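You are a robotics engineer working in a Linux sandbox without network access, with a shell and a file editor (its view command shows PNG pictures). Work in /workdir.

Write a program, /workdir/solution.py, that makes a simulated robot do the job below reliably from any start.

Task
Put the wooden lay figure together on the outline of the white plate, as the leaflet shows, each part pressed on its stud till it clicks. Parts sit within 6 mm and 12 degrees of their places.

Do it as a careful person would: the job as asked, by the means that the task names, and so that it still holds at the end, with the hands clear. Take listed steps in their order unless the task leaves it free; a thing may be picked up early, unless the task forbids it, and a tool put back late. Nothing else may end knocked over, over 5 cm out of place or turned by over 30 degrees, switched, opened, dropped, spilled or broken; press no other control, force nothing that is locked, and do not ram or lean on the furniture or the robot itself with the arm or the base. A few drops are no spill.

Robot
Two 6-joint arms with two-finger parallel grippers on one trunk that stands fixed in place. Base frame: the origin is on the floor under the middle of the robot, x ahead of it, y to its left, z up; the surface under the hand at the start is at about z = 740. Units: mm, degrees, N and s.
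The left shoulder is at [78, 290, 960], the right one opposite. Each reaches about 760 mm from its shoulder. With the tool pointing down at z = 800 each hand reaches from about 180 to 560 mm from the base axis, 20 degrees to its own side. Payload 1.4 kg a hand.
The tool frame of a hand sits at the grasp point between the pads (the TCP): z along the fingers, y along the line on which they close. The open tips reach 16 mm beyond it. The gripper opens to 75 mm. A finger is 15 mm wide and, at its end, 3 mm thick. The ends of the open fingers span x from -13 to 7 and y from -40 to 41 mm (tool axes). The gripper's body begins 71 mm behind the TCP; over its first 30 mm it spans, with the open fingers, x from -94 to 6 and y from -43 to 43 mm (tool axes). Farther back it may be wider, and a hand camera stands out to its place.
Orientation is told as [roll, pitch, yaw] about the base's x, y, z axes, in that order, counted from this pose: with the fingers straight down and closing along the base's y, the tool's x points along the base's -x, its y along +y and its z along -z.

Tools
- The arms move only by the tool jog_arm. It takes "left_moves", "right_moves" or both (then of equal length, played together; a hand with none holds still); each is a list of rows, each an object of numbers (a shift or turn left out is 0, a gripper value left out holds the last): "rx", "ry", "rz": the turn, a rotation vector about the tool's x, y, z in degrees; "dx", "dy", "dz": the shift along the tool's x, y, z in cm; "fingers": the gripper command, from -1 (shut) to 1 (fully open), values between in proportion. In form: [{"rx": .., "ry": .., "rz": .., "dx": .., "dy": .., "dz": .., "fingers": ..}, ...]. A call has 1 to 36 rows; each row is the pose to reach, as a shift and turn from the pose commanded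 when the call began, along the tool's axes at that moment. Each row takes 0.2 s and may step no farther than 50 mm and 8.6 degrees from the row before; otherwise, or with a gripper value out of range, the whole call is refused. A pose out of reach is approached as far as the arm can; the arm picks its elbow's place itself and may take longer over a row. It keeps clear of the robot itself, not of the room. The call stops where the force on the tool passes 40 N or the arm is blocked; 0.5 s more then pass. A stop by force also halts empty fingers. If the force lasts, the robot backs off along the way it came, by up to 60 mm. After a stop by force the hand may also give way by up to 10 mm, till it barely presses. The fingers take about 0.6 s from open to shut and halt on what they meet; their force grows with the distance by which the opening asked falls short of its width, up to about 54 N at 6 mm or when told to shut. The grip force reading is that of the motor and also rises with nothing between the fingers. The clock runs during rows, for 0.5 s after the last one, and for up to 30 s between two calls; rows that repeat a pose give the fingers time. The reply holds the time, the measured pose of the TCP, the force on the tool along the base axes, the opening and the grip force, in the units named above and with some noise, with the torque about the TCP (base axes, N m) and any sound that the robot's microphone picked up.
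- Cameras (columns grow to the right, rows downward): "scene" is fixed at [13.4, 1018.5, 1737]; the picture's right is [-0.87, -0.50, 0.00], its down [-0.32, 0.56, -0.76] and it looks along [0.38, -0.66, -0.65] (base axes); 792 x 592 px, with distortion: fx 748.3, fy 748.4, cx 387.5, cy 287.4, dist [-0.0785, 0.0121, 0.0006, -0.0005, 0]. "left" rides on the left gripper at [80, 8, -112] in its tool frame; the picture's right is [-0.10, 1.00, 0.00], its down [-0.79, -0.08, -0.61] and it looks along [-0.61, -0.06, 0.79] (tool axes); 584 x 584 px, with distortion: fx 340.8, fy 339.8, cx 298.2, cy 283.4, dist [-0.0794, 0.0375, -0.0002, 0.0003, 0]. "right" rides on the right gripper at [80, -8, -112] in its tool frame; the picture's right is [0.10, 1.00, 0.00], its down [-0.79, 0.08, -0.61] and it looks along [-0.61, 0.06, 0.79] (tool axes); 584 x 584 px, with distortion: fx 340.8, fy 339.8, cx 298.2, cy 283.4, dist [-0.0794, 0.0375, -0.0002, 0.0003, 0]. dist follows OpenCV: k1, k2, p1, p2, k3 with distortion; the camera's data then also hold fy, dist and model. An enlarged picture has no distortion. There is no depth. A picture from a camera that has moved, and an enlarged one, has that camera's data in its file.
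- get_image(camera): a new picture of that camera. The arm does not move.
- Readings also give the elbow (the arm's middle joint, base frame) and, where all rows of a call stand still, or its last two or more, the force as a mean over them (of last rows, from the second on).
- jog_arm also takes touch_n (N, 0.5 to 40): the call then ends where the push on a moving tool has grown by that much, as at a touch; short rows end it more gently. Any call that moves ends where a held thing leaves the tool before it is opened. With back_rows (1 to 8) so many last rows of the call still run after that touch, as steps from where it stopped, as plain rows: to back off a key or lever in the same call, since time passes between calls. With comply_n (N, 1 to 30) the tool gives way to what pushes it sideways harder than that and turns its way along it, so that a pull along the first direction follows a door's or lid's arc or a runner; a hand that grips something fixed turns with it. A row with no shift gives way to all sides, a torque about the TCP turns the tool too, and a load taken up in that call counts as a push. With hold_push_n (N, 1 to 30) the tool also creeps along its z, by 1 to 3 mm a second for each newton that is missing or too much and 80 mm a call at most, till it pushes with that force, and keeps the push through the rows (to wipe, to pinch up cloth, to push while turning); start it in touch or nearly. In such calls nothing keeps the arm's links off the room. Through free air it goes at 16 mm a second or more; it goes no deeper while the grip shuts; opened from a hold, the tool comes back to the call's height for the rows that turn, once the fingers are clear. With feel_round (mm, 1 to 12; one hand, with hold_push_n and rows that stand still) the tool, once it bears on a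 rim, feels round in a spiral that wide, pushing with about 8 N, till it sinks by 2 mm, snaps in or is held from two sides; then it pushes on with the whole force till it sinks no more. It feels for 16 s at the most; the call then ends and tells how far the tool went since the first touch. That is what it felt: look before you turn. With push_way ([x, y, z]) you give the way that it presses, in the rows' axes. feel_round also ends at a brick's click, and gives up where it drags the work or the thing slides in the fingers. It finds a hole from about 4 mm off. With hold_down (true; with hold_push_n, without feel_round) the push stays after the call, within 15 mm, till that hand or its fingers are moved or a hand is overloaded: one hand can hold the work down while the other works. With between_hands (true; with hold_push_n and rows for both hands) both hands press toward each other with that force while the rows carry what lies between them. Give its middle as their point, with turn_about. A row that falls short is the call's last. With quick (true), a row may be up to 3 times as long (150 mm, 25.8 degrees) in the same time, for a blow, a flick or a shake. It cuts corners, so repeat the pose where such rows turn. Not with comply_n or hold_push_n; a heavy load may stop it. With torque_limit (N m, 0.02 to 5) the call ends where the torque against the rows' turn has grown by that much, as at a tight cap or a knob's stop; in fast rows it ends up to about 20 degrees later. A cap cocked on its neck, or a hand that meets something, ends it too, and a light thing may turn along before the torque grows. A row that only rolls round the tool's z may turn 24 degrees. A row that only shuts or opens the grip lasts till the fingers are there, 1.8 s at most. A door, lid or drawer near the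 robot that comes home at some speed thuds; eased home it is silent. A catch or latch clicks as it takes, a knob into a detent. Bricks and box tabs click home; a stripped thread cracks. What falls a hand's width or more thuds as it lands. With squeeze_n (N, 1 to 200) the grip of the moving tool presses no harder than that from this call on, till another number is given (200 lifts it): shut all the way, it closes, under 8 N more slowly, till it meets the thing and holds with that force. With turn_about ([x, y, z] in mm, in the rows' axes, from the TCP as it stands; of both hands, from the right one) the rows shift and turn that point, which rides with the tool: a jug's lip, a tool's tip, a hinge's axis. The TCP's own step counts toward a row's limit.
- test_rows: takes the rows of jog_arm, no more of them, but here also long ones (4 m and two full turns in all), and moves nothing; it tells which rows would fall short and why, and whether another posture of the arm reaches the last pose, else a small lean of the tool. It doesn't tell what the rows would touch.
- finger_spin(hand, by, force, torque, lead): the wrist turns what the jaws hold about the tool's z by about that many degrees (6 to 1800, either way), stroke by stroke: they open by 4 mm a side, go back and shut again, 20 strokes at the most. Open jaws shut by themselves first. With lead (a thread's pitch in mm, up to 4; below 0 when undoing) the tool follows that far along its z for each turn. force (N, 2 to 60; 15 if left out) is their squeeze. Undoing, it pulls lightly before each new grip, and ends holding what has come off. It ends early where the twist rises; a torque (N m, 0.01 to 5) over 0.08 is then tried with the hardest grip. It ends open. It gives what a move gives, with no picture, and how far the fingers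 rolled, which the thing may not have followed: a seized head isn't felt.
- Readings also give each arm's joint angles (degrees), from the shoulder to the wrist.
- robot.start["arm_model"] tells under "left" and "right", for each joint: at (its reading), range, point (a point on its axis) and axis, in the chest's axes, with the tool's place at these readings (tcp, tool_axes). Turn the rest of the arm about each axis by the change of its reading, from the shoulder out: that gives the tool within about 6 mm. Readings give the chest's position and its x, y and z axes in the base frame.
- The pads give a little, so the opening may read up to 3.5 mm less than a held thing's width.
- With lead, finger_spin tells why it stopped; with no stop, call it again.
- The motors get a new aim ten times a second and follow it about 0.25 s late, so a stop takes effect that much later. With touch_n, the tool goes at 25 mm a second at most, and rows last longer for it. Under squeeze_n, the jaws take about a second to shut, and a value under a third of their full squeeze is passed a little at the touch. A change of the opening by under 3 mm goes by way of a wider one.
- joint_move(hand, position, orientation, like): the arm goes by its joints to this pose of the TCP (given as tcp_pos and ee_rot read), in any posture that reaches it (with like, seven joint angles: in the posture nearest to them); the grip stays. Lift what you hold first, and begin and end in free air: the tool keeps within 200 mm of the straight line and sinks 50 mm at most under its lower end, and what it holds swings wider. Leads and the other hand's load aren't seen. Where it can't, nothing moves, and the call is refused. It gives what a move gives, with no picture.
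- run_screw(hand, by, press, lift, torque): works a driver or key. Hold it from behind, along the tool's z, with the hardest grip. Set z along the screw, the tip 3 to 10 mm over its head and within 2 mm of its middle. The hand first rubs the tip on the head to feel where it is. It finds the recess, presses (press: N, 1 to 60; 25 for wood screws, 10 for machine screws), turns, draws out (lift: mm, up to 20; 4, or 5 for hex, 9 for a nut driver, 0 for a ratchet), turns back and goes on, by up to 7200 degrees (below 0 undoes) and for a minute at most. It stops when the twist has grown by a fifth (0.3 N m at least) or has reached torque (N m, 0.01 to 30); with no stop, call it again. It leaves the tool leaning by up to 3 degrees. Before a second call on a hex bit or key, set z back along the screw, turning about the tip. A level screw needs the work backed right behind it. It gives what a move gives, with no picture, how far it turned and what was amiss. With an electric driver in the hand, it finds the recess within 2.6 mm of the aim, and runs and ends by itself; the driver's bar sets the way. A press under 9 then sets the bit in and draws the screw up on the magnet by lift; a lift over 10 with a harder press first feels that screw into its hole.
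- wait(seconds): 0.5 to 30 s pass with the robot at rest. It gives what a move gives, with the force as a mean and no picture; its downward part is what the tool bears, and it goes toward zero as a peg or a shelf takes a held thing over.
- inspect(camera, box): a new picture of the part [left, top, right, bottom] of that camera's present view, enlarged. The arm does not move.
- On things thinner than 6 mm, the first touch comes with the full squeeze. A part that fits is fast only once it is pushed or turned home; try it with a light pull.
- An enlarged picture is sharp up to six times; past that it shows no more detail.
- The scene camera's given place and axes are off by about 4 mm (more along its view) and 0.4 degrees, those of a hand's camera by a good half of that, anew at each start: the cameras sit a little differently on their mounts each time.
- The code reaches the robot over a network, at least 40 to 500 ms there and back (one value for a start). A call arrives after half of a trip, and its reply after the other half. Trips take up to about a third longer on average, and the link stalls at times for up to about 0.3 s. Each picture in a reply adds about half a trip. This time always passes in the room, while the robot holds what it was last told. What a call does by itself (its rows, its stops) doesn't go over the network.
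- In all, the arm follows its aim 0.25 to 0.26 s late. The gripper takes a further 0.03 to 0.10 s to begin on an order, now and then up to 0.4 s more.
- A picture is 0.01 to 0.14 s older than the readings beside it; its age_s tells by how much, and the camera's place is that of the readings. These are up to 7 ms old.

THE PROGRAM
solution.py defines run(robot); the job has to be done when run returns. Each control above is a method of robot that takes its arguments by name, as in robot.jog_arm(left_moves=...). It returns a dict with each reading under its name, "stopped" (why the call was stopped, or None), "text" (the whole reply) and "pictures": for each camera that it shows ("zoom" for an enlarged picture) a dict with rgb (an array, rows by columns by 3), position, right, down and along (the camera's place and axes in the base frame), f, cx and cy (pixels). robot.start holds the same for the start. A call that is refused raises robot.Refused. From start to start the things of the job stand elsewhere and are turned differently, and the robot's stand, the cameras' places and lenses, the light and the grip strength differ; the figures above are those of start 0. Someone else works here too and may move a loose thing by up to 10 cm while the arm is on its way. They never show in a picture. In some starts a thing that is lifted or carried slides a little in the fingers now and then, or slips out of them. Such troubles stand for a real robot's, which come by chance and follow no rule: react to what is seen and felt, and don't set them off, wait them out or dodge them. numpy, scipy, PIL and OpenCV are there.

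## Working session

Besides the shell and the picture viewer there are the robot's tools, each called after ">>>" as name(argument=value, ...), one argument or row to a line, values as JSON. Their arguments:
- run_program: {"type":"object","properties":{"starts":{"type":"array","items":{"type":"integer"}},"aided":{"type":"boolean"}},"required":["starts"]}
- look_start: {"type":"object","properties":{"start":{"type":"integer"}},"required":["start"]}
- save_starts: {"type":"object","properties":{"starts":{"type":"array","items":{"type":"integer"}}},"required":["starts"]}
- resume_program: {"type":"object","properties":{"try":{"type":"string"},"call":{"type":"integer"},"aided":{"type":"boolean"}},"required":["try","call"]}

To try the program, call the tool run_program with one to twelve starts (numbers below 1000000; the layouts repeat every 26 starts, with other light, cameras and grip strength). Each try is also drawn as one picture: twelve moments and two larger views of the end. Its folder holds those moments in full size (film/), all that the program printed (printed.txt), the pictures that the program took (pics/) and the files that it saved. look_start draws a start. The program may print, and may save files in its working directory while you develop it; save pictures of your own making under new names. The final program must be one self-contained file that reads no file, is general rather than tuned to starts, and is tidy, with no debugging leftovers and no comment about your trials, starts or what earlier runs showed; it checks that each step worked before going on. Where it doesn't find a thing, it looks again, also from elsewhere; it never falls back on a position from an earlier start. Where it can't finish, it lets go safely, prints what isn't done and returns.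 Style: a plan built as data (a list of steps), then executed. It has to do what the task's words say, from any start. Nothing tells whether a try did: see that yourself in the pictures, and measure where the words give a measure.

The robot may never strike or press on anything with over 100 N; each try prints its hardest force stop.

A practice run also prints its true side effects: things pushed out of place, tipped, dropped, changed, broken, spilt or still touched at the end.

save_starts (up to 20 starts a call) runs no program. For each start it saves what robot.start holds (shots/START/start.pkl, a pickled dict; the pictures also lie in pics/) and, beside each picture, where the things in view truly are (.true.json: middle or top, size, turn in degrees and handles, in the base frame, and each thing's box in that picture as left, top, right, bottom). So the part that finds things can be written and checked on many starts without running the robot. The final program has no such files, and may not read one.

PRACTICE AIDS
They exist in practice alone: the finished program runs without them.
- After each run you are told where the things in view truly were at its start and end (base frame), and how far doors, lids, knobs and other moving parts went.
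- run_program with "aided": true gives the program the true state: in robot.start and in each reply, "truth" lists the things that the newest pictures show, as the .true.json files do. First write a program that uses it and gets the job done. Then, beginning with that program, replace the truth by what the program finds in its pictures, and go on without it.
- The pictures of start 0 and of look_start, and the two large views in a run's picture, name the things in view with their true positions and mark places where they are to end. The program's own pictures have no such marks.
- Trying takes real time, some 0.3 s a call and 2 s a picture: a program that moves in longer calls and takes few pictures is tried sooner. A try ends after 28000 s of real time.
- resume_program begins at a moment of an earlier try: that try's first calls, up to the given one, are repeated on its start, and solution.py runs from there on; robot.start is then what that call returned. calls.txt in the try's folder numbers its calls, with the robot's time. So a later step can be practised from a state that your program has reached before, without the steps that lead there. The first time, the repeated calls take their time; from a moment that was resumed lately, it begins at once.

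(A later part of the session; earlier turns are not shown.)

```bash
cd /workdir; cat src/j_hands.py src/i_world.py
```

```text
# ------------------------------------------------------------------------------------------ handling the parts


class Hands(World):
    """Takes parts up, passes them from hand to hand and puts them down."""

    def __init__(self, robot):
        super().__init__(robot)
        self.misses = []  # names and tool poses, in the part's frame, of grasps that came to nothing

    def seat_of(self, name):
        """The part's place in the plate's frame: its eye on the stud as that stands, its far end on the outline."""
        part = PARTS[name]
        if part.parent not in self.placed:
            return part.seat
        eye = apply(self.placed[part.parent] @ inv(PARTS[part.parent].seat), part.seat[:3, 3])
        way = apply(part.seat, part.length * X) - eye
        return level_pose(*eye[:2], 0, np.degrees(np.arctan2(way[1], way[0])))

    def seat_costs(self, name, grasps, later=None):
        """For each arm, the cost of seating the part with each grasp; later is the plate's pose by then."""
        plate, relief = self.plate, None
        if later is not None:
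            before = list(PARTS.values())[:list(PARTS).index(name)]
            plate, relief = later, relief_of(self.bench, later, [(part, later @ part.seat) for part in before])
        relief = relief or self.relief(name)
        return [grasps.rate_seat(arm, plate @ self.seat_of(name), relief)[0] for arm in self.arms]

    def grasp_costs(self, name, grasps, T):
        """For each arm, the cost of each grasp on the part as it lies, and the opening to come with."""
        relief = self.relief(name)
        costs, openings = np.swapaxes([grasps.rate(arm, T, relief) for arm in self.arms], 0, 1)
        shy = sum(12 * (np.abs(grasps.T - G)[:, :3].max(1) < [.4, .4, .4, 6]).all(1) for n, G in self.misses if n == name)
        return costs + grasps.cost + shy, openings

    def put_down_plan(self, name, first, later=None, strays=()):
        """The best spot to put a part on with one of the first grasps, with a view to seating it from there."""
        part, relief = PARTS[name], self.relief(name)
        grasps = grasps_of(part)
        second = shortlist(self.arms, grasps, [grasps.cost + c for c in self.seat_costs(name, grasps, later)])
        poses, costs = free_spots(part, self.bench, self.plate, self.things(name), later)
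        for stray in strays:
            costs = costs + 50 * (norm(apply(poses, part.middle) - stray, axis=1) < part.radius + 50)
        plan = best_spot((poses, costs), relief, first, second)
        if plan[1] is None:
            cost, *rest = best_spot((poses, costs + np.abs(poses[:, 1, 3]) / 40), relief, first, None)
            plan = cost + 100, *rest
        return plan

    def pick_plan(self, name, later=None):
        """The arm, the grasp and the opening to take a part up with, and whether to seat it with that grasp."""
        part, T = PARTS[name], self.loose[name]
        upright, grasps = tilt(T) < OVERTURNED, grasps_for(part, T)
        costs, openings = self.grasp_costs(name, grasps, T)
        if not np.isfinite(costs).any():
            raise Setback(f"there is no way to grasp the {name}")
        onward = np.full(costs.shape, np.inf)
        if not upright:
            untried = costs.copy()
            for _ in range(8):
                a, k = np.unravel_index(untried.argmin(), costs.shape)
                if untried[a, k] + 4 < (costs + onward).min():
                    onward[a, k] = min(meeting(part, self.arms[a], grasps.T[k], grasps.width[k], self.arms[1 - a])[0], 50)
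                untried[a, (np.abs(grasps.T - grasps.T[k])[:, :3].max(1) < [.3, .3, .3, 14]).all(1)] = np.inf
        elif later is None:
            onward[:] = self.seat_costs(name, grasps)
        a, k = np.unravel_index((costs + onward).argmin(), costs.shape)
        direct = costs[a, k] + onward[a, k]
        if upright and direct > REGRASP_COST + 4:
            cost, _, chosen = self.put_down_plan(name, shortlist(self.arms, grasps, costs), later)
            if cost + REGRASP_COST < direct:
                a = self.arms.index(chosen[0])
                k = np.argsort(costs[a])[chosen[1]]
                return self.arms[a], grasps[k], openings[a, k], False
            if not np.isfinite(direct):
                raise Setback(f"there is nowhere to put the {name}")
        return self.arms[a], grasps[k], openings[a, k], upright

    def slide(self, name):
        """Slides a part that is awkward to grasp to a better place, and tells whether it did."""
        part, T = PARTS[name], self.loose[name]
        now = self.grasp_costs(name, grasps_for(part, T), T)[0].min()
        if now < AWKWARD:
            return False
        around, relief = self.relief(name), self.relief()
        plans = [(cost, *pusher(arm, part, T, way, around, relief), arm, way)
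                 for cost, way in slides_for(part, T, self.arms, self.bench, self.plate, around)[:8] for arm in self.arms]
        plans = [plan for plan in plans if plan[0] + plan[1] / 2 < now]
        if not plans:
            return False
        *_, tool, arm, way = min(plans, key=lambda plan: plan[0] + plan[1] / 2)
        self.travel(arm, shifted(tool, 30 * Z), 0)
        seen = self.refit(arm.look_at(apply(T, part.corners), 40), name, T, 15)
        tool = tool if seen is None else shifted(tool, apply(seen, part.middle) - apply(T, part.middle))
        for height in (16, 12, 0):
            arm.line(shifted(tool, height * Z), pace=6)
        for share in (.5, 1):
            arm.line(shifted(tool, share * way), pace=4)
        arm.nudge(40 * Z - 8 * unit(way), pace=10)
        self.misses = [miss for miss in self.misses if miss[0] != name]
        self.search(name, apply(T, part.middle) + way)
        return True

    def close_on(self, arm, name, T, grasp, opening):
        """Comes down on a part that has just been seen at the pose T and shuts the fingers on it."""
        target, up = T @ grasp.T, T[:3, 2] if tilt(T) < OVERTURNED else Z
        arm.line(shifted(target, 24 * up), shifted(target, 20 * up), pace=8)
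        arm.settle(shifted(target, 20 * up), np.clip((opening - grasp.width) / 8, .7, 1.6), FINGER_TIP * Z, 3)
        for _ in range(2):
            miss = apply(target, FINGER_TIP * Z) - apply(arm.tool, FINGER_TIP * Z)
            if norm(miss) < 1.5 or not arm.nudge(miss * (1 if norm(miss) > 10 else .7), pace=6):
                break
        short = (arm.tool[:3, 3] - target[:3, 3]) @ up
        if short < 3.5:
            arm.grip(0)
            if max(grasp.width - 7, 1.5) < arm.width < grasp.width + 5:
                return
            arm.grip(opening)
        self.misses.append((name, grasp.T))
        arm.nudge(35 * up)
        raise Setback(f"the grasp on the {name} missed")

    def pick(self, name, later=None):
        """Takes a part up, the right way up, and tells whether the grasp was chosen for seating it."""
        part = PARTS[name]
        for _ in range(6):
            if name not in self.loose:
                self.search(name, self.plate[:3, 3])
            if self.slide(name):
                continue
            arm, grasp, opening, direct = self.pick_plan(name, later)
            T = self.loose[name]
            self.travel(arm, shifted(T @ grasp.T, 36 * (T[:3, 2] if tilt(T) < OVERTURNED else Z)), opening)
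            seen = self.refit(arm.look_at(apply(T, part.corners), 30), name, T, 10)
            if seen is None:
                self.search(name, apply(T, part.middle))
                if gap(self.loose[name], T)[0] < 10:
                    self.misses.append((name, grasp.T))
                continue
            self.loose[name] = seen
            if gap(seen @ grasp.T, T @ grasp.T)[0] < 7 and gap(seen, T)[1] < 8:
                break
        else:
            raise Setback(f"the {name} doesn't show clearly")
        self.close_on(arm, name, seen, grasp, opening)
        tool = inv(self.loose.pop(name)) @ arm.tool
        aside = (apply(grasp.T, FINGER_TIP * Z) - apply(tool, FINGER_TIP * Z)) @ tool[:3, 1]  # the fingers centre the part
        self.load = Load(part, shifted(tool, aside * tool[:3, 1]), arm.width, grasp.seat_cost)
        arm.nudge(32 * Z, pace=12)
        if not self.look_at_load(arm)[1]:
            self.misses.append((name, grasp.T))
            arm.nudge(-30 * Z, pace=12)
            self.let_go(arm, opening, seen)
            raise Setback(f"the {name} doesn't show in the hand")
        if tilt(seen) >= OVERTURNED:
            self.hand_over(arm)
        return direct

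    def look_at_load(self, arm, also=(), margin=30):
        """Makes sure that the load is still there; gives a view of it and of further points, and whether it shows."""
        part = self.load.part
        if arm.width < max(self.load.width - 6, 1.5):
            self.load = None
            self.search(part.name, np.array([*arm.tool[:2, 3], BOARD_TOP]))
            raise Setback(f"the {part.name} slipped out of the fingers")
        view = arm.look_at(np.vstack([apply(self.load.at(arm), part.corners), *also]), margin)
        return view, self.refit_load(arm, view)

    def carry(self, arm, T, height):
        """Brings the load over the pose T and gives a view from there."""
        try:
            self.travel(arm, shifted(T @ self.load.tool, height * Z))
        finally:
            view, _ = self.look_at_load(arm, [apply(T, self.load.part.corners)] * bool(height), 50)
        return view

    def hand_over(self, giver):
        """Passes the load to the other hand, which takes it from its upper side."""
        part, taker = self.load.part, self.arms[giver is self.arms[0]]
        cost, T, grasp = meeting(part, giver, self.load.tool, giver.width + 2, taker)
        if not np.isfinite(cost):
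            raise Setback(f"the {part.name} can't be passed to the other hand")
        self.carry(giver, T, 0)
        T, empty = self.load.at(giver), taker
        opening, self.busy = grasp.width + 2 * GAPS[1], taker
        try:
            self.travel(taker, apart(taker, T @ grasp.T), opening)
            for back, reach in ((45, 70), (26, 30)):
                taker.line(T @ grasp.T @ pose(p=-back * Z), pace=20)
                view = taker.look_at(apply(T, part.corners), 40)
                fit = view.search([(part, HERE)], T, (3, 3, 3, 8, 8, 8), reach, .6,
                                  others=[(gripper_shape(round(giver.width)), T @ self.load.tool)])
                T = fit.T if fit.share > .4 else T
            if fit.share <= .4:
                raise Setback(f"the {part.name} doesn't show to the other hand")
            for back in (24, 0):
                taker.line(T @ grasp.T @ pose(p=-back * Z), pace=6)
                taker.nudge(.7 * (apply(T @ grasp.T, (FINGER_TIP - back) * Z) - apply(taker.tool, FINGER_TIP * Z)))
            taker.grip(0)
            if not max(grasp.width - 7, 1.5) < taker.width < grasp.width + 5:
                raise Setback(f"the other hand missed the {part.name}")
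            self.load, empty = Load(part, inv(T) @ taker.tool, taker.width, grasp.seat_cost), giver
        finally:
            empty.grip(empty.width + 2 * GAPS[1])
            empty.line(empty.tool @ pose(p=-45 * Z), apart(empty, empty.tool), pace=15)
            self.park(empty)
            self.busy = taker if empty is giver else giver
        self.look_at_load(taker)

    def let_go(self, arm, opening, T):
        """Opens, backs off and notes that the part lies about at T."""
        self.loose[self.load.part.name], self.load = T, None
        arm.grip(opening)
        arm.nudge(38 * Z, pace=12)

    def put_down(self, later=None):
        """Lays the load flat on a free spot from which it can be taken up for seating."""
        arm, part, strays = self.busy, self.load.part, []
        for _ in range(3):
            held = Grasps.held(self.load, (0, 1.5, 3, 5, 7))
            _, spot, chosen = self.put_down_plan(part.name, [(arm, held, held.cost)], later, strays)
            if spot is None:
                return self.unload()
            outline = apply(spot, part.corners)[:, :2]
            found = [s for s in self.spots_in(self.carry(arm, spot, 32)) if norm(outline - s[:2], axis=1).min() < 20]
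            if not found:
                break
            strays += found
        target = shifted(spot @ self.load.tool, held.cost[chosen[1]] * Z)
        arm.line(shifted(target, 10 * Z), shifted(target, -1.5 * Z), pace=8)
        T = self.load.at(arm)
        self.let_go(arm, chosen[2], level_pose(*T[:2, 3], spot[2, 3], heading(T)))
        seen = self.refit(arm.look_at(apply(spot, part.corners), 30), part.name, self.loose[part.name], 8)
        if seen is None:
            self.search(part.name, apply(spot, part.middle))
        else:
            self.loose[part.name] = seen

    def unload(self):
        """Lays the load down in whatever attitude it has with the fingers pointing down."""
        arm, part = self.busy, self.load.part
        spots, costs = free_spots(part, self.bench, self.plate, self.things())
        points = np.vstack([gripper_points(FULL_OPENING), apply(inv(self.load.tool), part.corners)])
        tools = spots @ pose(DOWN, [*part.middle[:2], points[:, 2].max() + 2])
        costs = 3 * costs + reach_cost(arm.slack(tools) - 10) + norm(tools[:, :2, 3] - WORK_POINT[:2], axis=1) / 100
        tool = tools[(costs + np.minimum(reach_cost(arm.slack(tools @ pose(turn(180 * Z)))), 6)).argmin()]  # either way round
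        self.travel(arm, shifted(tool, 30 * Z))
        arm.line(tool, pace=8)
        self.let_go(arm, self.load.width + 2 * GAPS[2], self.load.at(arm))
        self.search(part.name, tool[:3, 3])


# ------------------------------------------------------------------------------- keeping track of the things

CARRY_HEIGHT = PLATE_TOP + 40  # of the lowest point of the gripper and its load
FLAT, ASLANT, IN_HAND = (1, 1, 8, 5, 5, 2), (10, 10, 10, 5, 5, 3), (5, 5, 5, 3, 3, 3)  # how freely a fit may move a part


class Setback(Exception):
    """A move didn't come off; a fresh look may mend it."""


@dataclass
class Load:
    part: Part
    tool: np.ndarray  # in the part's frame
    width: float  # between the fingers
    seat_cost: float

    def at(self, arm):
        return arm.tool @ inv(self.tool)


class World:
    """The arms, and what is known of the plate and the parts."""

    def __init__(self, robot):
        self.robot, self.belief, self.sounds = robot, Belief(), []
        self.arms = [Arm(robot, hand, self.belief, self.sounds) for hand in SIDE]
        self.bench = self.busy = None
        self.loose = {}  # poses of the loose parts
        self.placed = {}  # poses of the parts of the figure, in the plate's frame
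        self.load = None  # in the busy hand

    @property
    def plate(self):
        return self.belief.plate

    def things(self, but=None):
        poses = {name: self.plate @ T for name, T in self.placed.items()} | self.loose
        return [(PARTS[name], T) for name, T in poses.items() if name != but]

    def relief(self, but=None):
        return relief_of(self.bench, self.plate, [(PLATE, self.plate)] + self.things(but))

    def arm_near(self, point):
        return self.arms[int(point[1] < 0)]

    def travel(self, arm, goal, opening=None):
        """Goes up, across and down to the goal, with the other arm out of the way."""
        if self.busy not in (None, arm):
            self.park(self.busy)
        self.busy = arm
        if arm.slack(goal) < -1:
            raise Setback(f"a place is out of the {arm.hand} arm's reach")
        points = gripper_points(FULL_OPENING)
        if self.load:
            points = np.vstack([points, apply(inv(self.load.tool), self.load.part.corners[::10])])
        clear = max([CARRY_HEIGHT] + [apply(T, part.corners)[:, 2].max() + 15 for part, T in self.things()])

        def lowest(T):
            return apply(T, points)[:, 2].min()

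        def at_height(T, height):
            moved = shifted(T, Z * (max(height, clear) - lowest(T)))
            return moved if lowest(T) < clear or arm.slack(moved) > 3 else T

        start, end = (at_height(T, lowest(T)) for T in (arm.tool, goal))
        across = arm.swing(start, end)
        shares = np.linspace(0, 1, len(across) + 1)[1:]
        heights = lowest(start) + shares * (lowest(end) - lowest(start))
        relief, routes = relief_of(self.bench, self.plate, []) if self.bench else None, []
        for back in range(0, 200, 30):  # bowed towards the robot as far as it takes to pass the leaflet
            path = np.array([at_height(shifted(T, -back * np.sin(np.pi * s) * X), h) for T, s, h in zip(across, shares, heights)])
            near = relief.room(apply(path[:-1], points)) < len(ROOMS) - 1 if relief else False
            routes.append((np.sum(near + 2 * (arm.slack(path[:-1]) < -2)), back, path))
            if not np.any(near):
                break
        path = min(routes)[2]
        rise = [start, start] if gap(start, arm.tool)[0] > 3 else []
        fall = [end, goal] if gap(end, goal)[0] > 3 else []
        if arm.line(*rise, *path, *fall, pace=46, opening=opening, after=len(rise)):
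            return
        if self.load or "left the tool" not in arm.reply["text"]:
            raise Setback(f"the {arm.hand} arm was stopped on its way")
        self.travel(arm, goal, opening)

    def park(self, arm):
        self.busy = arm
        self.travel(arm, pose(DOWN, [250, 450 * SIDE[arm.hand], 960]))
        self.busy = None

    def sight_plate(self, arm, view, reach, doubt=0., bare_first=False):
        """Learns from where plate and figure, or else the bare plate, show in the view, up to reach mm from where they should."""
        plate, bare = self.plate, [(PLATE, HERE)]
        ways = [(bare + [(PARTS[name], T) for name, T in self.placed.items()], [(PARTS[name], T) for name, T in self.loose.items()])]
        if self.placed:
            ways.insert(0 if bare_first else 1, (bare, self.things()))
        sigma, pixels = (4, 4, 4, 12, 12, 12), reach * view.f / max(view.T[2, 3] - PLATE_TOP, 80)
        for group, others in ways:
            options = dict(pivot=apply(inv(plate), arm.tool[:3, 3]), others=others)
            fits = [view.fit(group, plate, sigma, (12, 8, 6, 4, 3, 2), **options)] if reach <= 8 else []
            if not fits or fits[0].share < .68:
                fits.append(view.search(group, plate, sigma, np.clip(pixels, 24, 130), **options))
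            fit = max(fits, key=lambda f: f.share)
            if fit.share > .55 and fit.seen > 120:
                self.belief.place_plate(plate, doubt)
                arm.sight_plate(fit)
                view.T = arm.tool @ arm.camera
                return True
        return False

    def facing(self):
        """The yaw at which a hand's picture shows the plate's long side level."""
        return (heading(self.plate) + 180) % 180 - 90

    def view_from_above(self, point, distance, arm=None, row=125):
        arm = arm or self.arm_near(point)
        self.travel(arm, arm.viewpoint(point, distance, self.facing(), row), None if self.load else FULL_OPENING)
        return arm

    def find_plate(self):
        def scene():
            height, width = self.robot.start["pictures"]["scene"]["rgb"].shape[:2]
            return View(self.robot.inspect(camera="scene", box=[0, 0, width, height])["pictures"]["zoom"])

        views = [scene()]
        for arm in self.arms:
            self.park(arm)
        fit = fit_plate(views + [scene()], (.01, .01, 3, 8, 8, .01))
        self.belief.place_plate(fit.T)
        for arm in self.arms:
            if fit.share < .4:
                self.travel(arm, arm.viewpoint(np.array([560, 60 * SIDE[arm.hand], PLATE_TOP]), 430, 0, 170))
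                fit = fit_plate([arm.look()], (5, 5, 5, 20, 20, 20))
                self.belief.place_plate(fit.T, 25)
        if fit.share < .4:
            raise Setback("the plate is not to be seen")

    def calibrate(self, arm):
        """Looks at the plate from a few places to learn how the arm's readings are off."""
        side, found, sightings = SIDE[arm.hand] * Y, False, 0
        for offset, distance, yaw in ((60, 300, 0), (130, 220, -30), (0, 230, -10), (90, 380, 10)):
            target = self.plate[:3, 3] + offset * side - 30 * X
            self.travel(arm, arm.viewpoint(target, distance, self.facing() + yaw * SIDE[arm.hand], 190), FULL_OPENING)
            found = found or arm.find_fingers()
            sightings += self.sight_plate(arm, arm.look(np.array([.1, 0, .9, .8]) * arm.lens[2]), 10 if sightings else 55)
            if found and sightings >= 2:
                return
        if sightings < 2:
            raise Setback(f"the {arm.hand} hand doesn't see the plate")

    def lookouts(self):
        """Arms and points to look at that cover the table round the plate."""
        middle = self.bench.frame[:3, 3] if self.bench else self.plate[:3, 3]
        return [(arm, middle + [ahead, aside * SIDE[arm.hand], -9]) for arm in self.arms
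                for ahead, aside in ((-190, 60), (-190, 340), (30, 340))]

    def overview(self, arm, point, distance=430):
        self.view_from_above(point, distance, arm)
        self.sight_plate(arm, arm.look_at(apply(self.plate, np.c_[PLATE_CORNERS, np.zeros(4)]), 0), 6)
        return arm.look()

    def survey(self, afar=False):
        """Finds the board and all the loose parts; with afar, also where they aren't likely to lie."""
        views = [self.overview(arm, point) for arm, point in self.lookouts()]
        self.bench = self.bench or Bench(views, self.plate)
        self.loose = {}
        names = [name for name in PARTS if name not in self.placed]
        spots = [spot for view in views for spot in self.spots_in(view) if afar or not self.remote(spot)]
        records, done = [], []
        for spot in sorted(spots, key=lambda s: (self.remote(s), s[1])):
            if len(self.loose) == len(names):
                break
            if any(norm(spot - other) < 14 for other in done) or any(
                    norm(apply(T, part.corners)[:, :2] - spot[:2], axis=1).min() < 13 for part, T in self.things()):
                continue
            done.append(spot)
            records.append(self.study(spot, names))
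            scores = np.array([[record[n].score if n in record else 0 for n in names] for record in records])
            self.loose = {names[j]: records[i][names[j]].T for i, j in zip(*linear_sum_assignment(scores, maximize=True))
                          if scores[i, j] > .6 and records[i][names[j]].share > .45}

    def remote(self, point):
        return self.bench.outside(point, self.plate)[0] > 65 and apply(inv(self.bench.frame), point)[1] > self.bench.high[1] + 65

    def spots_in(self, view, split=False):
        return unexplained(view, self.bench, self.plate, self.things(), split)

    def study(self, spot, names):
        """Looks closely at a spot and tells how well each of the named parts fits what lies there."""
        arm = self.busy
        if arm:
            f, centre, size = arm.lens
            camera = arm.tool @ arm.camera
            local, ray = apply(inv(camera), spot), spot - camera[:3, 3]
            column, row = (local[:2] / local[2] * f + centre) / size
            room = 50 * f / local[2] / size
        if not arm or not (room < column < 1 - room and room < row < .43 - room / 2 and unit(ray)[2] < -.72 and norm(ray) < 500):
            arm = self.view_from_above(spot + [0, 70, 0], 370)
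        view = arm.look_at(spot + ring((0, 0), 62, 0, 8), 0)
        found = []
        for least, crowded in ((WARM, False), (2 * WARM, False), (WARM, True)):  # wood casts a faint warm glow on the plate
            found.append(Patch(view, spot, self.bench, self.plate, self.things(), least, crowded).recognise(names))
            if any(fit.share > .6 and fit.score > .7 for fit in found[-1].values()):
                break
        return max(found, key=lambda fits: max((fit.score for fit in fits.values()), default=0))

    def search(self, name, near):
        """Looks for a part that isn't where it was: near a point first, then everywhere."""
        self.loose.pop(name, None)
        lookouts = [(None, near, 330), (None, near - 60 * X, 450)] + [(*lookout, 430) for lookout in self.lookouts()]
        for split in (False, True):
            tried = []
            for arm, point, distance in lookouts:
                view = self.overview(arm or self.arm_near(point), point, distance)
                spots = [s for s in self.spots_in(view, split) if not self.remote(s) or norm(s - near) < 110]
                for spot in sorted(spots, key=lambda s: norm(s - near)):
                    if sum(norm(spot - other) < 18 for other in tried) < 2:
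                        tried.append(spot)
                        self.identify(spot)
                        if name in self.loose:
                            return
            if split:
                self.survey(afar=True)
                if name in self.loose:
                    return
        raise Setback(f"the {name} is not to be found")

    def identify(self, spot):
        """Takes note of the loose part at a spot, be it one that is missing or one that was moved there."""
        fits = self.study(spot, [name for name in PARTS if name not in self.placed])
        name = max(fits, key=lambda n: fits[n].score + .08 * (n not in self.loose), default=None)
        if name and fits[name].score > (.72 if name in self.loose else .6) and fits[name].share > .45:
            self.loose[name] = fits[name].T

    def refit(self, view, name, T, reach):
        """The pose of a part that should lie within reach mm of T, or None."""
        part = PARTS[name]
        flat = tilt(T) < 4 and self.bench.flat_under(apply(T, part.corners), self.plate, 1)
        if flat:
            T = level_pose(*T[:2, 3], self.bench.level(T[:3, 3], self.plate), heading(T))
        pixels = reach * view.f / norm(T[:3, 3] - view.T[:3, 3])
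        fit = view.search([(part, HERE)], T, FLAT if flat else ASLANT, min(pixels, 90), .62, others=self.things(name))
        return fit.T if fit.share > .48 and fit.seen > 40 else None

    def refit_load(self, arm, view):
        """Measures how the part sits in the hand, and keeps it from being taken for something behind it."""
        part, grasp = self.load.part, self.load.tool
        tool, pivot = view.T @ inv(arm.camera), apply(grasp, 10 * Z)
        T, group = tool @ inv(grasp), [(part, HERE)]

        def fitted(start, coarse=()):
            return view.fit(group, start, IN_HAND, (*coarse, 4, 3, 2, 2), pivot=pivot)

        def better(fit, other):
            return other if other.share > fit.share + .04 else fit

        fit = better(fitted(T), fitted(T, (12, 8, 6, 4)))
        turns = [0 * X] + [angle * axis for angle in (12, -12, 25, -25, 42, -42) for axis in (tool[:3, 1], T[:3, 0], T[:3, 2])]
        for k, way in enumerate(turns):
            if fit.share > (.58 if k else .66):
                break
            start = turned_about(apply(T, pivot), turn(way)) @ T
            fit = better(fit, fitted(view.search(group, start, np.multiply(IN_HAND, 2), 40, .66, pivot=pivot).T))
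        if fit.share > .5:
            self.load.tool = inv(fit.T) @ tool
        view.blind.append((part, inv(self.load.tool @ arm.camera)))
        return fit.share > .5
```

```bash
cd /workdir; cat src/h_grasp.py
```

```text
# ------------------------------------------------------------------------------------------- choosing grasps

ROOM_CORNERS = (130, -800), (980, 800)  # of the part of the table that matters
ROOMS = np.array([0, 1, 2, 3.5, 5, 8])  # free room round the fingers
ROOM_COST = np.array([np.inf, 6, 2.5, 1, .3, 0])
GAPS = np.array([2.5, 4.5, 8])  # between each finger and the part when the gripper is opened for it
LEANS = np.array([-38, -30, -20, -10, 0, 10, 20, 30, 38, 45, 50])  # about the closing line; above 0 the camera goes down
SEAT_ROLLS = np.array([0, -4, 4, -7, 7])  # an eye still slips over its stud when rolled this much, which adds reach
REGRASP_COST = 7.
AWKWARD = 16.  # a part whose best grasp costs more is first slid to a better place
OVERTURNED = 42.  # a part that is tilted by more is turned upright by passing it from hand to hand
MEETING_ROOM = (330, -70, 860), (450, 70, 990)  # corners of the space in which the hands meet


class Relief:
    """The heights of things, mm by mm, and how much room points have above them."""

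    def __init__(self, low, high, floor):
        self.low = np.array(low)
        self.heights = np.full((np.array(high) - self.low)[::-1], floor, np.float32)

    def cells(self, points):
        columns, rows = np.moveaxis((points[..., :2] - self.low + .5).astype(int), -1, 0)
        return rows.clip(0, self.heights.shape[0] - 1), columns.clip(0, self.heights.shape[1] - 1)

    def add_slab(self, corners):
        mask = cv2.fillConvexPoly(np.zeros(self.heights.shape, np.uint8), np.c_[self.cells(corners)[::-1]].astype(np.int32), 1)
        np.maximum(self.heights, corners[0, 2], out=self.heights, where=mask > 0)

    def add(self, shape, T):
        points = apply(T, shape.skin)
        np.maximum.at(self.heights, self.cells(points), points[:, 2].astype(np.float32))

    @cached_property
    def widened(self):
        return [cv2.dilate(self.heights, disc(room)) for room in ROOMS[1:]]

    def sunk(self, points):
        """For each set of points, how far it would have to rise to be clear."""
        return (self.heights[self.cells(points)] - points[..., 2]).max(-1)

    def room(self, points, above=1.2):
        """For each set of points, which of ROOMS is free round all of them."""
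        cells = self.cells(points)
        return sum((points[..., 2] - above > heights[cells]).all(-1) for heights in self.widened)


def relief_of(bench, plate, things):
    relief = Relief(*ROOM_CORNERS, TABLE_TOP)

    def slab(T, low, high, z):
        relief.add_slab(apply(T, np.array([[*low, z], [high[0], low[1], z], [*high, z], [low[0], high[1], z]])))

    slab(bench.frame, bench.low, bench.high, BOARD_TOP - PLATE_TOP)
    slab(plate, PLATE_CORNERS[0], PLATE_CORNERS[2], 0)
    for back in range(0, 100, 20):  # the leaflet stands behind the plate and leans back
        slab(bench.frame, (PLATE_CORNERS[0, 0], bench.high[1] + 18 + back), (PLATE_CORNERS[2, 0], 400), 30 + 2.6 * back)
    for shape, T in things:
        relief.add(shape, T)
    return relief


def pinch(at, yaw, lean, depth=4.5):
    """The tool with its lowest tip at the height of a point, and so many mm of the end of its pads centred on it."""
    R = turn(yaw * Z) @ turn(-lean * Y) @ DOWN
    edges = np.array([[FINGER[0, 1], 0, FINGER[0, 0]], [FINGER[1, 1], 0, FINGER[1, 0]], [FINGER[1, 2], 0, FINGER[1, 0]],
                      [FINGER[0, 2], 0, FINGER[0, 0]]], float)
    rim = along(edges, .5)[0] @ R.T
    end = rim[rim[:, 2] < rim[:, 2].min() + depth]
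    return pose(R, np.array(at) - [*(end[:, :2].min(0) + end[:, :2].max(0)) / 2, end[:, 2].min()])


@dataclass
class Grasps:
    T: np.ndarray  # the tool in the part's frame
    width: np.ndarray
    cost: np.ndarray
    seat_cost: np.ndarray  # on top of that, for pressing the part on with this grasp
    room: np.ndarray  # that the part itself leaves, for each of GAPS

    def __getitem__(self, k):
        return Grasps(*(field[k] for field in vars(self).values()))

    def points(self, T, gaps=GAPS):
        """Points of the gripper for each grasp and each of the gaps, with the part at the pose T."""
        shares = np.minimum((self.width[:, None] + 2 * gaps) / FULL_OPENING, 1)[..., None, None]
        return apply((T @ self.T)[:, None], gripper_points(0) + shares * (gripper_points(FULL_OPENING) - gripper_points(0)))

    @staticmethod
    def of(shape, rows, T=HERE, floor=0.):
        """Grasps from rows of pose, width and costs, on a shape that lies at the pose T."""
        own = Relief(T[:2, 3].astype(int) - 160, T[:2, 3].astype(int) + 160, floor)
        own.add(shape, T)
        grasps = Grasps(*map(np.array, zip(*rows)), None)
        return replace(grasps, room=own.room(grasps.points(T)))

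    @staticmethod
    def held(load, shorts):
        """A grasp as it has turned out, with the part let go so much short of its place."""
        grasps = Grasps.of(load.part, [(shifted(load.tool, short * Z), load.width + 1.5, short, load.seat_cost) for short in shorts])
        grasps.room[:] = [2, 3, 3]
        return grasps

    @staticmethod
    def at(shape, sites, T=HERE, floor=0.):
        """The grasps that the shape leaves room for.  A site: point, yaw, width, cost and cost for seating."""
        rows = [(inv(T) @ pinch(at, yaw + flip, lean), width, cost + (lean / 30) ** 2, seat + (max(lean - 15, 0) / 9) ** 2)
                for at, yaw, width, cost, seat in sites for flip in (0, 180) for lean in LEANS]
        grasps = Grasps.of(shape, rows, T, floor)
        return grasps[grasps.room.max(1) > 0]

    def rate(self, arm, T, relief):
        """The cost of each grasp on the part at the pose T, and the opening to come with."""
        cost, opening = reach_cost(arm.slack(T @ self.T)), np.zeros(len(self.T))
        k = np.flatnonzero(np.isfinite(cost))
        rooms = np.minimum(relief.room(self[k].points(T)), self.room[k])
        cost[k] += ROOM_COST[rooms.max(1)]
        opening[k] = np.minimum(self.width[k] + 2 * GAPS[rooms.argmax(1)], FULL_OPENING)
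        return cost, opening

    def rate_seat(self, arm, T, relief):
        """The cost of pressing the part on at the pose T with each grasp, the roll to do it at, and the opening to let go with."""
        seats = np.array([T @ seat_roll(roll) for roll in SEAT_ROLLS])
        tools = seats[:, None] @ self.T
        costs = 2 * reach_cost(np.minimum(arm.slack(tools), arm.slack(shifted(tools, 20 * Z))) - 1) + (SEAT_ROLLS[:, None] / 2.5) ** 2
        best, cost, rooms = costs.argmin(0), costs.min(0) + self.seat_cost, np.zeros((len(self.T), 2), int)
        k = np.flatnonzero(np.isfinite(cost))
        rooms[k] = relief.room(self[k].points(seats[best[k]], GAPS[:2]))
        return cost + .7 * ROOM_COST[rooms[:, 0]], SEAT_ROLLS[best], self.width + 2 * np.where(rooms[:, 1] > 1, GAPS[1], GAPS[0])

    def rate_beside(self, held, width):
        """The cost of each grasp while the other gripper, that wide, holds the part at the pose held."""
        opening = round(width + 2 * GAPS[1])
        points = self.points(HERE)[:, 1]
        coming = np.concatenate([points, points - 15 * self.T[:, None, :3, 2]], 1)
        room = outside_gripper(apply(inv(held), coming), opening)
        for own in np.unique(self.width[room > 2].round()):
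            k = np.flatnonzero((self.width.round() == own) & (room > 2))
            room[k] = np.minimum(room[k], outside_gripper(apply(inv(self.T[k]) @ held, gripper_points(opening)), own + 2 * GAPS[1]))
        return np.where(room > 2, self.cost + ROOM_COST[self.room[:, 1]] + (8 - room).clip(0), np.inf)


def seat_roll(roll):
    return turned_about(EYE_BOTTOM * Z, turn(roll * X))


def reach_cost(slack):
    return np.where(slack > 2.5, (17 - slack).clip(0) ** 2 / 25, np.inf)


@lru_cache(maxsize=None)
def grasps_of(part):
    """Where an upright part can be held: across its body, by its eye, a lug or a stud, or lengthwise."""
    never, sites = np.inf, []
    if part.kind == "pelvis":
        sites += [((6, 0, z), 0, 54, extra, 0) for z, extra in ((3.5, 0), (7, 1))]
        sites += [((6, 0, 4), yaw, 56, 6, never) for yaw in (-18, 18)]
        sites += [((-2.5, y, 9.3), 90, 35, 5, never) for y in (-10, 0, 10)]
    else:
        xs, widths = part.plan[:8:-1].T
        slopes = np.abs(np.gradient(widths, xs))
        for k in {widths[:7].argmax(), *(i for i in (2, 4, 6) if slopes[i] < .22)}:
            width = 2 * np.interp(xs[k] + np.array([-4, 0, 4]), xs, widths).max()
            sites += [((xs[k], 0, z), 0, width, 8 * slopes[k] + extra, xs[k] / 25) for z, extra in ((3, 0), (6, 1.2), (9, 4))]
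        k = widths[:7].argmax()
        sites += [((xs[k], 0, 3.5), yaw, 2 * widths[k] + 1, 6, never) for yaw in (-20, 20)]
        sites += [((0, 0, 9.4), yaw, 2 * LUG_RADIUS, 2 + abs(yaw) / 20, .5) for yaw in (-30, -15, 0, 15, 30)]
        far = part.length + LUG_RADIUS * bool(part.studs)
        if far + LUG_RADIUS < 62 and len(part.studs) < 2:
            sites += [(((far - LUG_RADIUS) / 2, 0, 3), 90 + yaw, far + LUG_RADIUS, 3 + abs(yaw) / 4, never) for yaw in (-12, 0, 12)]
    for x, y, _ in part.studs:
        towards = np.degrees(np.arctan2(y, x - part.middle[0]))
        sites += [((x, y, 2.6), towards + yaw, 2 * LUG_RADIUS, 3 + abs(yaw) / 20, never) for yaw in (-30, 0, 30)]
        sites += [((x, y, 9.2), towards + yaw, 2 * STUD_RADIUS, 6, never) for yaw in range(-90, 90, 30)]
    return Grasps.at(part, sites)


def grasps_overturned(part, T):
    """Grasps from above on a part that lies on its side or its back: across its body, its eye or a lug, or lengthwise."""
    points, sites = apply(T, part.skin), []
    floor, first, last = points[:, 2].min(), part.plan[:, 0].min(), part.plan[:, 0].max()
    body = [[x, 0, 8.5] for x in np.linspace(first, last, 7)[2:6]]
    ends = [[x, y, 4] for x, y, _ in part.studs] + [[0, 0, 11.5]] * (part.kind != "pelvis")
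    ways, tries = [way for way in T[:3, 1:3].T if abs(way[2]) < .8], []  # tries: the closing line, the place, its skew and a cost
    for way in ways[:1] if abs(T[2, 0]) < .3 else ways:
        tries += [(way, place, 0, 0) for place in body] + [(way, place, 0, 2) for place in ends]
        tries += [(way, body[1], skew, 6) for skew in (-22, 22)]
    if abs(T[2, 0]) < .3 and len(part.studs) < 2:
        tries += [(T[:3, 0], [part.middle[0], 0, z], skew, 3 + abs(skew) / 4) for z in ([7.6] if part.studs else [9, 12])
                  for skew in (-12, 0, 12)]
    for way, place, skew, cost in tries:
        x, y, z = apply(T, place)
        yaw, top = np.degrees(np.arctan2(way[1], way[0])) - 90, points[norm(points[:, :2] - [x, y], axis=1) < 6, 2].max()
        frame = level_pose(x, y, max(floor + 3.5, z - 6, top - 18), yaw)
        local = apply(inv(frame), points)
        across = local[(np.abs(local[:, 0]) < 7) & (local[:, 2] > 0), 1]
        if np.ptp(across) < 64:
            sites.append((apply(frame, Y * (across.min() + across.max()) / 2), yaw + skew, np.ptp(across), cost, np.inf))
    return Grasps.at(part, sites, T, floor)


def grasps_for(part, T):
    return grasps_of(part) if tilt(T) < OVERTURNED else grasps_overturned(part, T)


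def slides_for(part, T, arms, bench, plate, around):
    """Shifts that would make a part easier to grasp, with a cost for each; around is the relief without the part."""
    grasps, corners, found = grasps_for(part, T), apply(T, part.corners[::2]), []
    for way in np.multiply.outer([20, 35, 70], turn(np.outer(np.arange(0, 360, 30), Z)) @ X).reshape(-1, 3):
        on_way = corners + np.outer([.2, .4, .6, .8, 1], way)[:, None]
        if apply(inv(bench.frame), corners + way)[:, 1].min() > bench.edge + 50 and (bench.level(on_way, plate) - on_way[..., 2]).max() < 5:
            end = bench.rested(part, shifted(T, way), plate)
            middle = apply(end, part.middle)
            poses = [turned_about(middle, turn(angle * Z)) @ end for angle in (-25, 0, 25)]
            cost = np.mean([min(25, *((grasps.cost + grasps.rate(arm, P, around)[0]).min() for arm in arms)) for P in poses])
            cost += max(norm(np.abs(middle[:2]) - [60, 300]) - 580, 0) / 10 + norm(way) / 30
            blocked = around.sunk(on_way).max() > 5
            found.append((cost + 12 * blocked + 6 * ~bench.flat_under(corners + way, plate, 3), way))
    return sorted(found, key=lambda f: f[0])


def pusher(arm, part, T, way, around, relief):
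    """The cost and the pose from which the shut fingers best slide a part along the way: from behind it, or else on top."""
    middle, top, points = apply(T, part.middle), apply(T, part.corners)[:, 2].max(), gripper_points(0)
    bearing = np.degrees(np.arctan2(middle[1] - 300 * SIDE[arm.hand], middle[0] - 60))
    lean, spin = (a.reshape(-1, 1) for a in np.meshgrid([0, 20, 35, 45, 52, 58], [-105, -90, -45, 0, 45, 90, 105]))
    R = (turn(bearing * Z) @ turn(-lean * Y) @ turn(spin * Z) @ DOWN)[:, None]
    behind = np.arange(-.6 * part.radius, part.radius + 25, 3)
    tools = pose(R, middle - np.outer(behind, unit(way)) - R @ (FINGER_TIP * Z))
    others = np.max([around.sunk(apply(shifted(tools, share * way), points)) for share in np.linspace(0, 1, 7)], axis=0) + 4
    own = relief.sunk(apply(tools, points)) - 2
    tools[..., 2, 3] += np.maximum(own, others)
    meets = (own > others + 2) | (behind > 0) & (relief.sunk(apply(shifted(tools, 9 * unit(way)), points)) > 3)
    hold = np.clip(top - apply(tools, FINGER_TIP * Z)[..., 2], 0, 10) * (behind > 0)
    slack = np.min([arm.slack(shifted(tools, by)) for by in (0 * Z, 30 * Z, way)], axis=0)
    cost = np.where(meets, reach_cost(slack) + 10 - hold + lean / 30 + np.abs(spin) / 90 + np.abs(behind) / 40, np.inf)
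    best = np.unravel_index(cost.argmin(), cost.shape)
    return cost[best], tools[best]


def apart(arm, tool):
    """Where a hand comes from to meet the other one."""
    return shifted(tool @ pose(p=-70 * Z), 60 * SIDE[arm.hand] * Y)


def meeting(part, giver, held, width, taker):
    """How a part that is held so can best be passed on: the cost, the part's pose and the taker's grasp."""
    def cost_for(arm, tools):
        wrist = SIDE[arm.hand] * apply(tools, [-HAND_OFFSET, 0, -HAND_LENGTH])[:, 1]
        costs, k = np.full(len(tools), np.inf), np.flatnonzero(wrist > 70)
        low = apply(tools[k], gripper_points(FULL_OPENING)[::3])[..., 2].min(1)
        slack = np.minimum(arm.slack(tools[k]), arm.slack(apart(arm, tools[k])))
        costs[k] = np.where(low > PLATE_TOP + 45, reach_cost(.7 * slack) + (170 - wrist[k]).clip(0) / 40, np.inf)
        return costs

    turns = Rotation.random(6000, random_state=0).as_matrix()
    poses = pose(turns, np.random.default_rng(0).uniform(*MEETING_ROOM, (len(turns), 3)) - turns @ part.middle)
    giving = cost_for(giver, poses @ held)
    poses, giving = poses[np.isfinite(giving)], giving[np.isfinite(giving)]
    grasps = grasps_of(part)
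    beside = grasps.rate_beside(held, width)
    best = np.argsort(beside)[:80]
    costs = giving + np.array([cost_for(taker, poses @ grasps.T[k]) + beside[k] for k in best])
    k, i = np.unravel_index(costs.argmin(), costs.shape)
    return costs[k, i], poses[i], grasps[best[k]]


def free_spots(part, bench, plate, things, keep_free=None):
    """Poses in which the part could lie flat and clear of the rest, and a cost for each.

    With keep_free, a later pose of the plate, they are off the plate and off its way there.
    """
    taken = Relief(*ROOM_CORNERS, 0)
    for shape, T in [(PLATE, plate)] + things:
        taken.add(shape, T)
    for share in np.linspace(0, 1, 4) if keep_free is not None else ():
        taken.add_slab(apply(blend(plate, keep_free, share), np.c_[PLATE_CORNERS, np.zeros(4)]))
    distance = cv2.distanceTransform((taken.heights == 0).astype(np.uint8), cv2.DIST_L2, 3)
    middles = bench.grid(np.arange(bench.low[0] - 110, bench.high[0] + 110, 21.), np.arange(bench.low[1] + 15, bench.high[1] - 10, 17.),
                         PLATE_TOP).reshape(-1, 3)
    middles = middles[distance[taken.cells(middles)] > 20]
    turns = turn(np.outer(np.arange(0, 360, 22.5), Z))
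    poses = pose(turns, middles[:, None] - turns @ (part.middle * [1, 1, 0])).reshape(-1, 4, 4)
    flat = part.corners[:, :2]
    rim = apply(poses, along(np.c_[flat[ConvexHull(flat).vertices[::4]]] @ np.eye(2, 3), 12)[0])
    room = distance[taken.cells(rim)].min(1)
    good = (room > 13) & bench.flat_under(rim, plate, 7) & (apply(inv(bench.frame), rim)[..., 1].min(1) > bench.edge + 45)
    poses[:, 2, 3] = bench.level(rim[:, 0], plate)
    return poses[good], (32 - room[good]).clip(0) / 8


def best_spot(spots, relief, first, second):
    """The cheapest spot to put a part on with one of the first grasps, for taking it up with one of the second.

    Each of the two is a list of arm, grasps and their costs.  Gives the total cost, the spot, and the first
    grasp as its arm, index and opening.
    """
    poses, bound = spots[0], spots[1].copy()
    for choices in (first, second) if second else (first,):
        bound += np.min([(costs + reach_cost(arm.slack(poses[:, None] @ grasps.T))).min(1) for arm, grasps, costs in choices], axis=0)
    best = np.inf, None, None
    for k in np.argsort(bound)[:120]:
        if bound[k] >= best[0] - .3:
            break
        total, chosen = spots[1][k], []
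        for choices in (first, second) if second else (first,):
            rated = [(arm, costs, *grasps.rate(arm, poses[k], relief)) for arm, grasps, costs in choices]
            arm, costs, extra, opening = min(rated, key=lambda r: (r[1] + r[2]).min())
            i = (costs + extra).argmin()
            total += costs[i] + extra[i]
            chosen.append((arm, i, opening[i]))
        if total < best[0]:
            best = total, poses[k], chosen[0]
    return best


def shortlist(arms, grasps, costs, most=36):
    """For each arm that has any, its cheapest grasps with their costs."""
    picks = [np.argsort(c)[:min(most, np.isfinite(c).sum())] for c in costs]
    return [(arm, grasps[k], c[k]) for arm, c, k in zip(arms, costs, picks) if len(k)]
```

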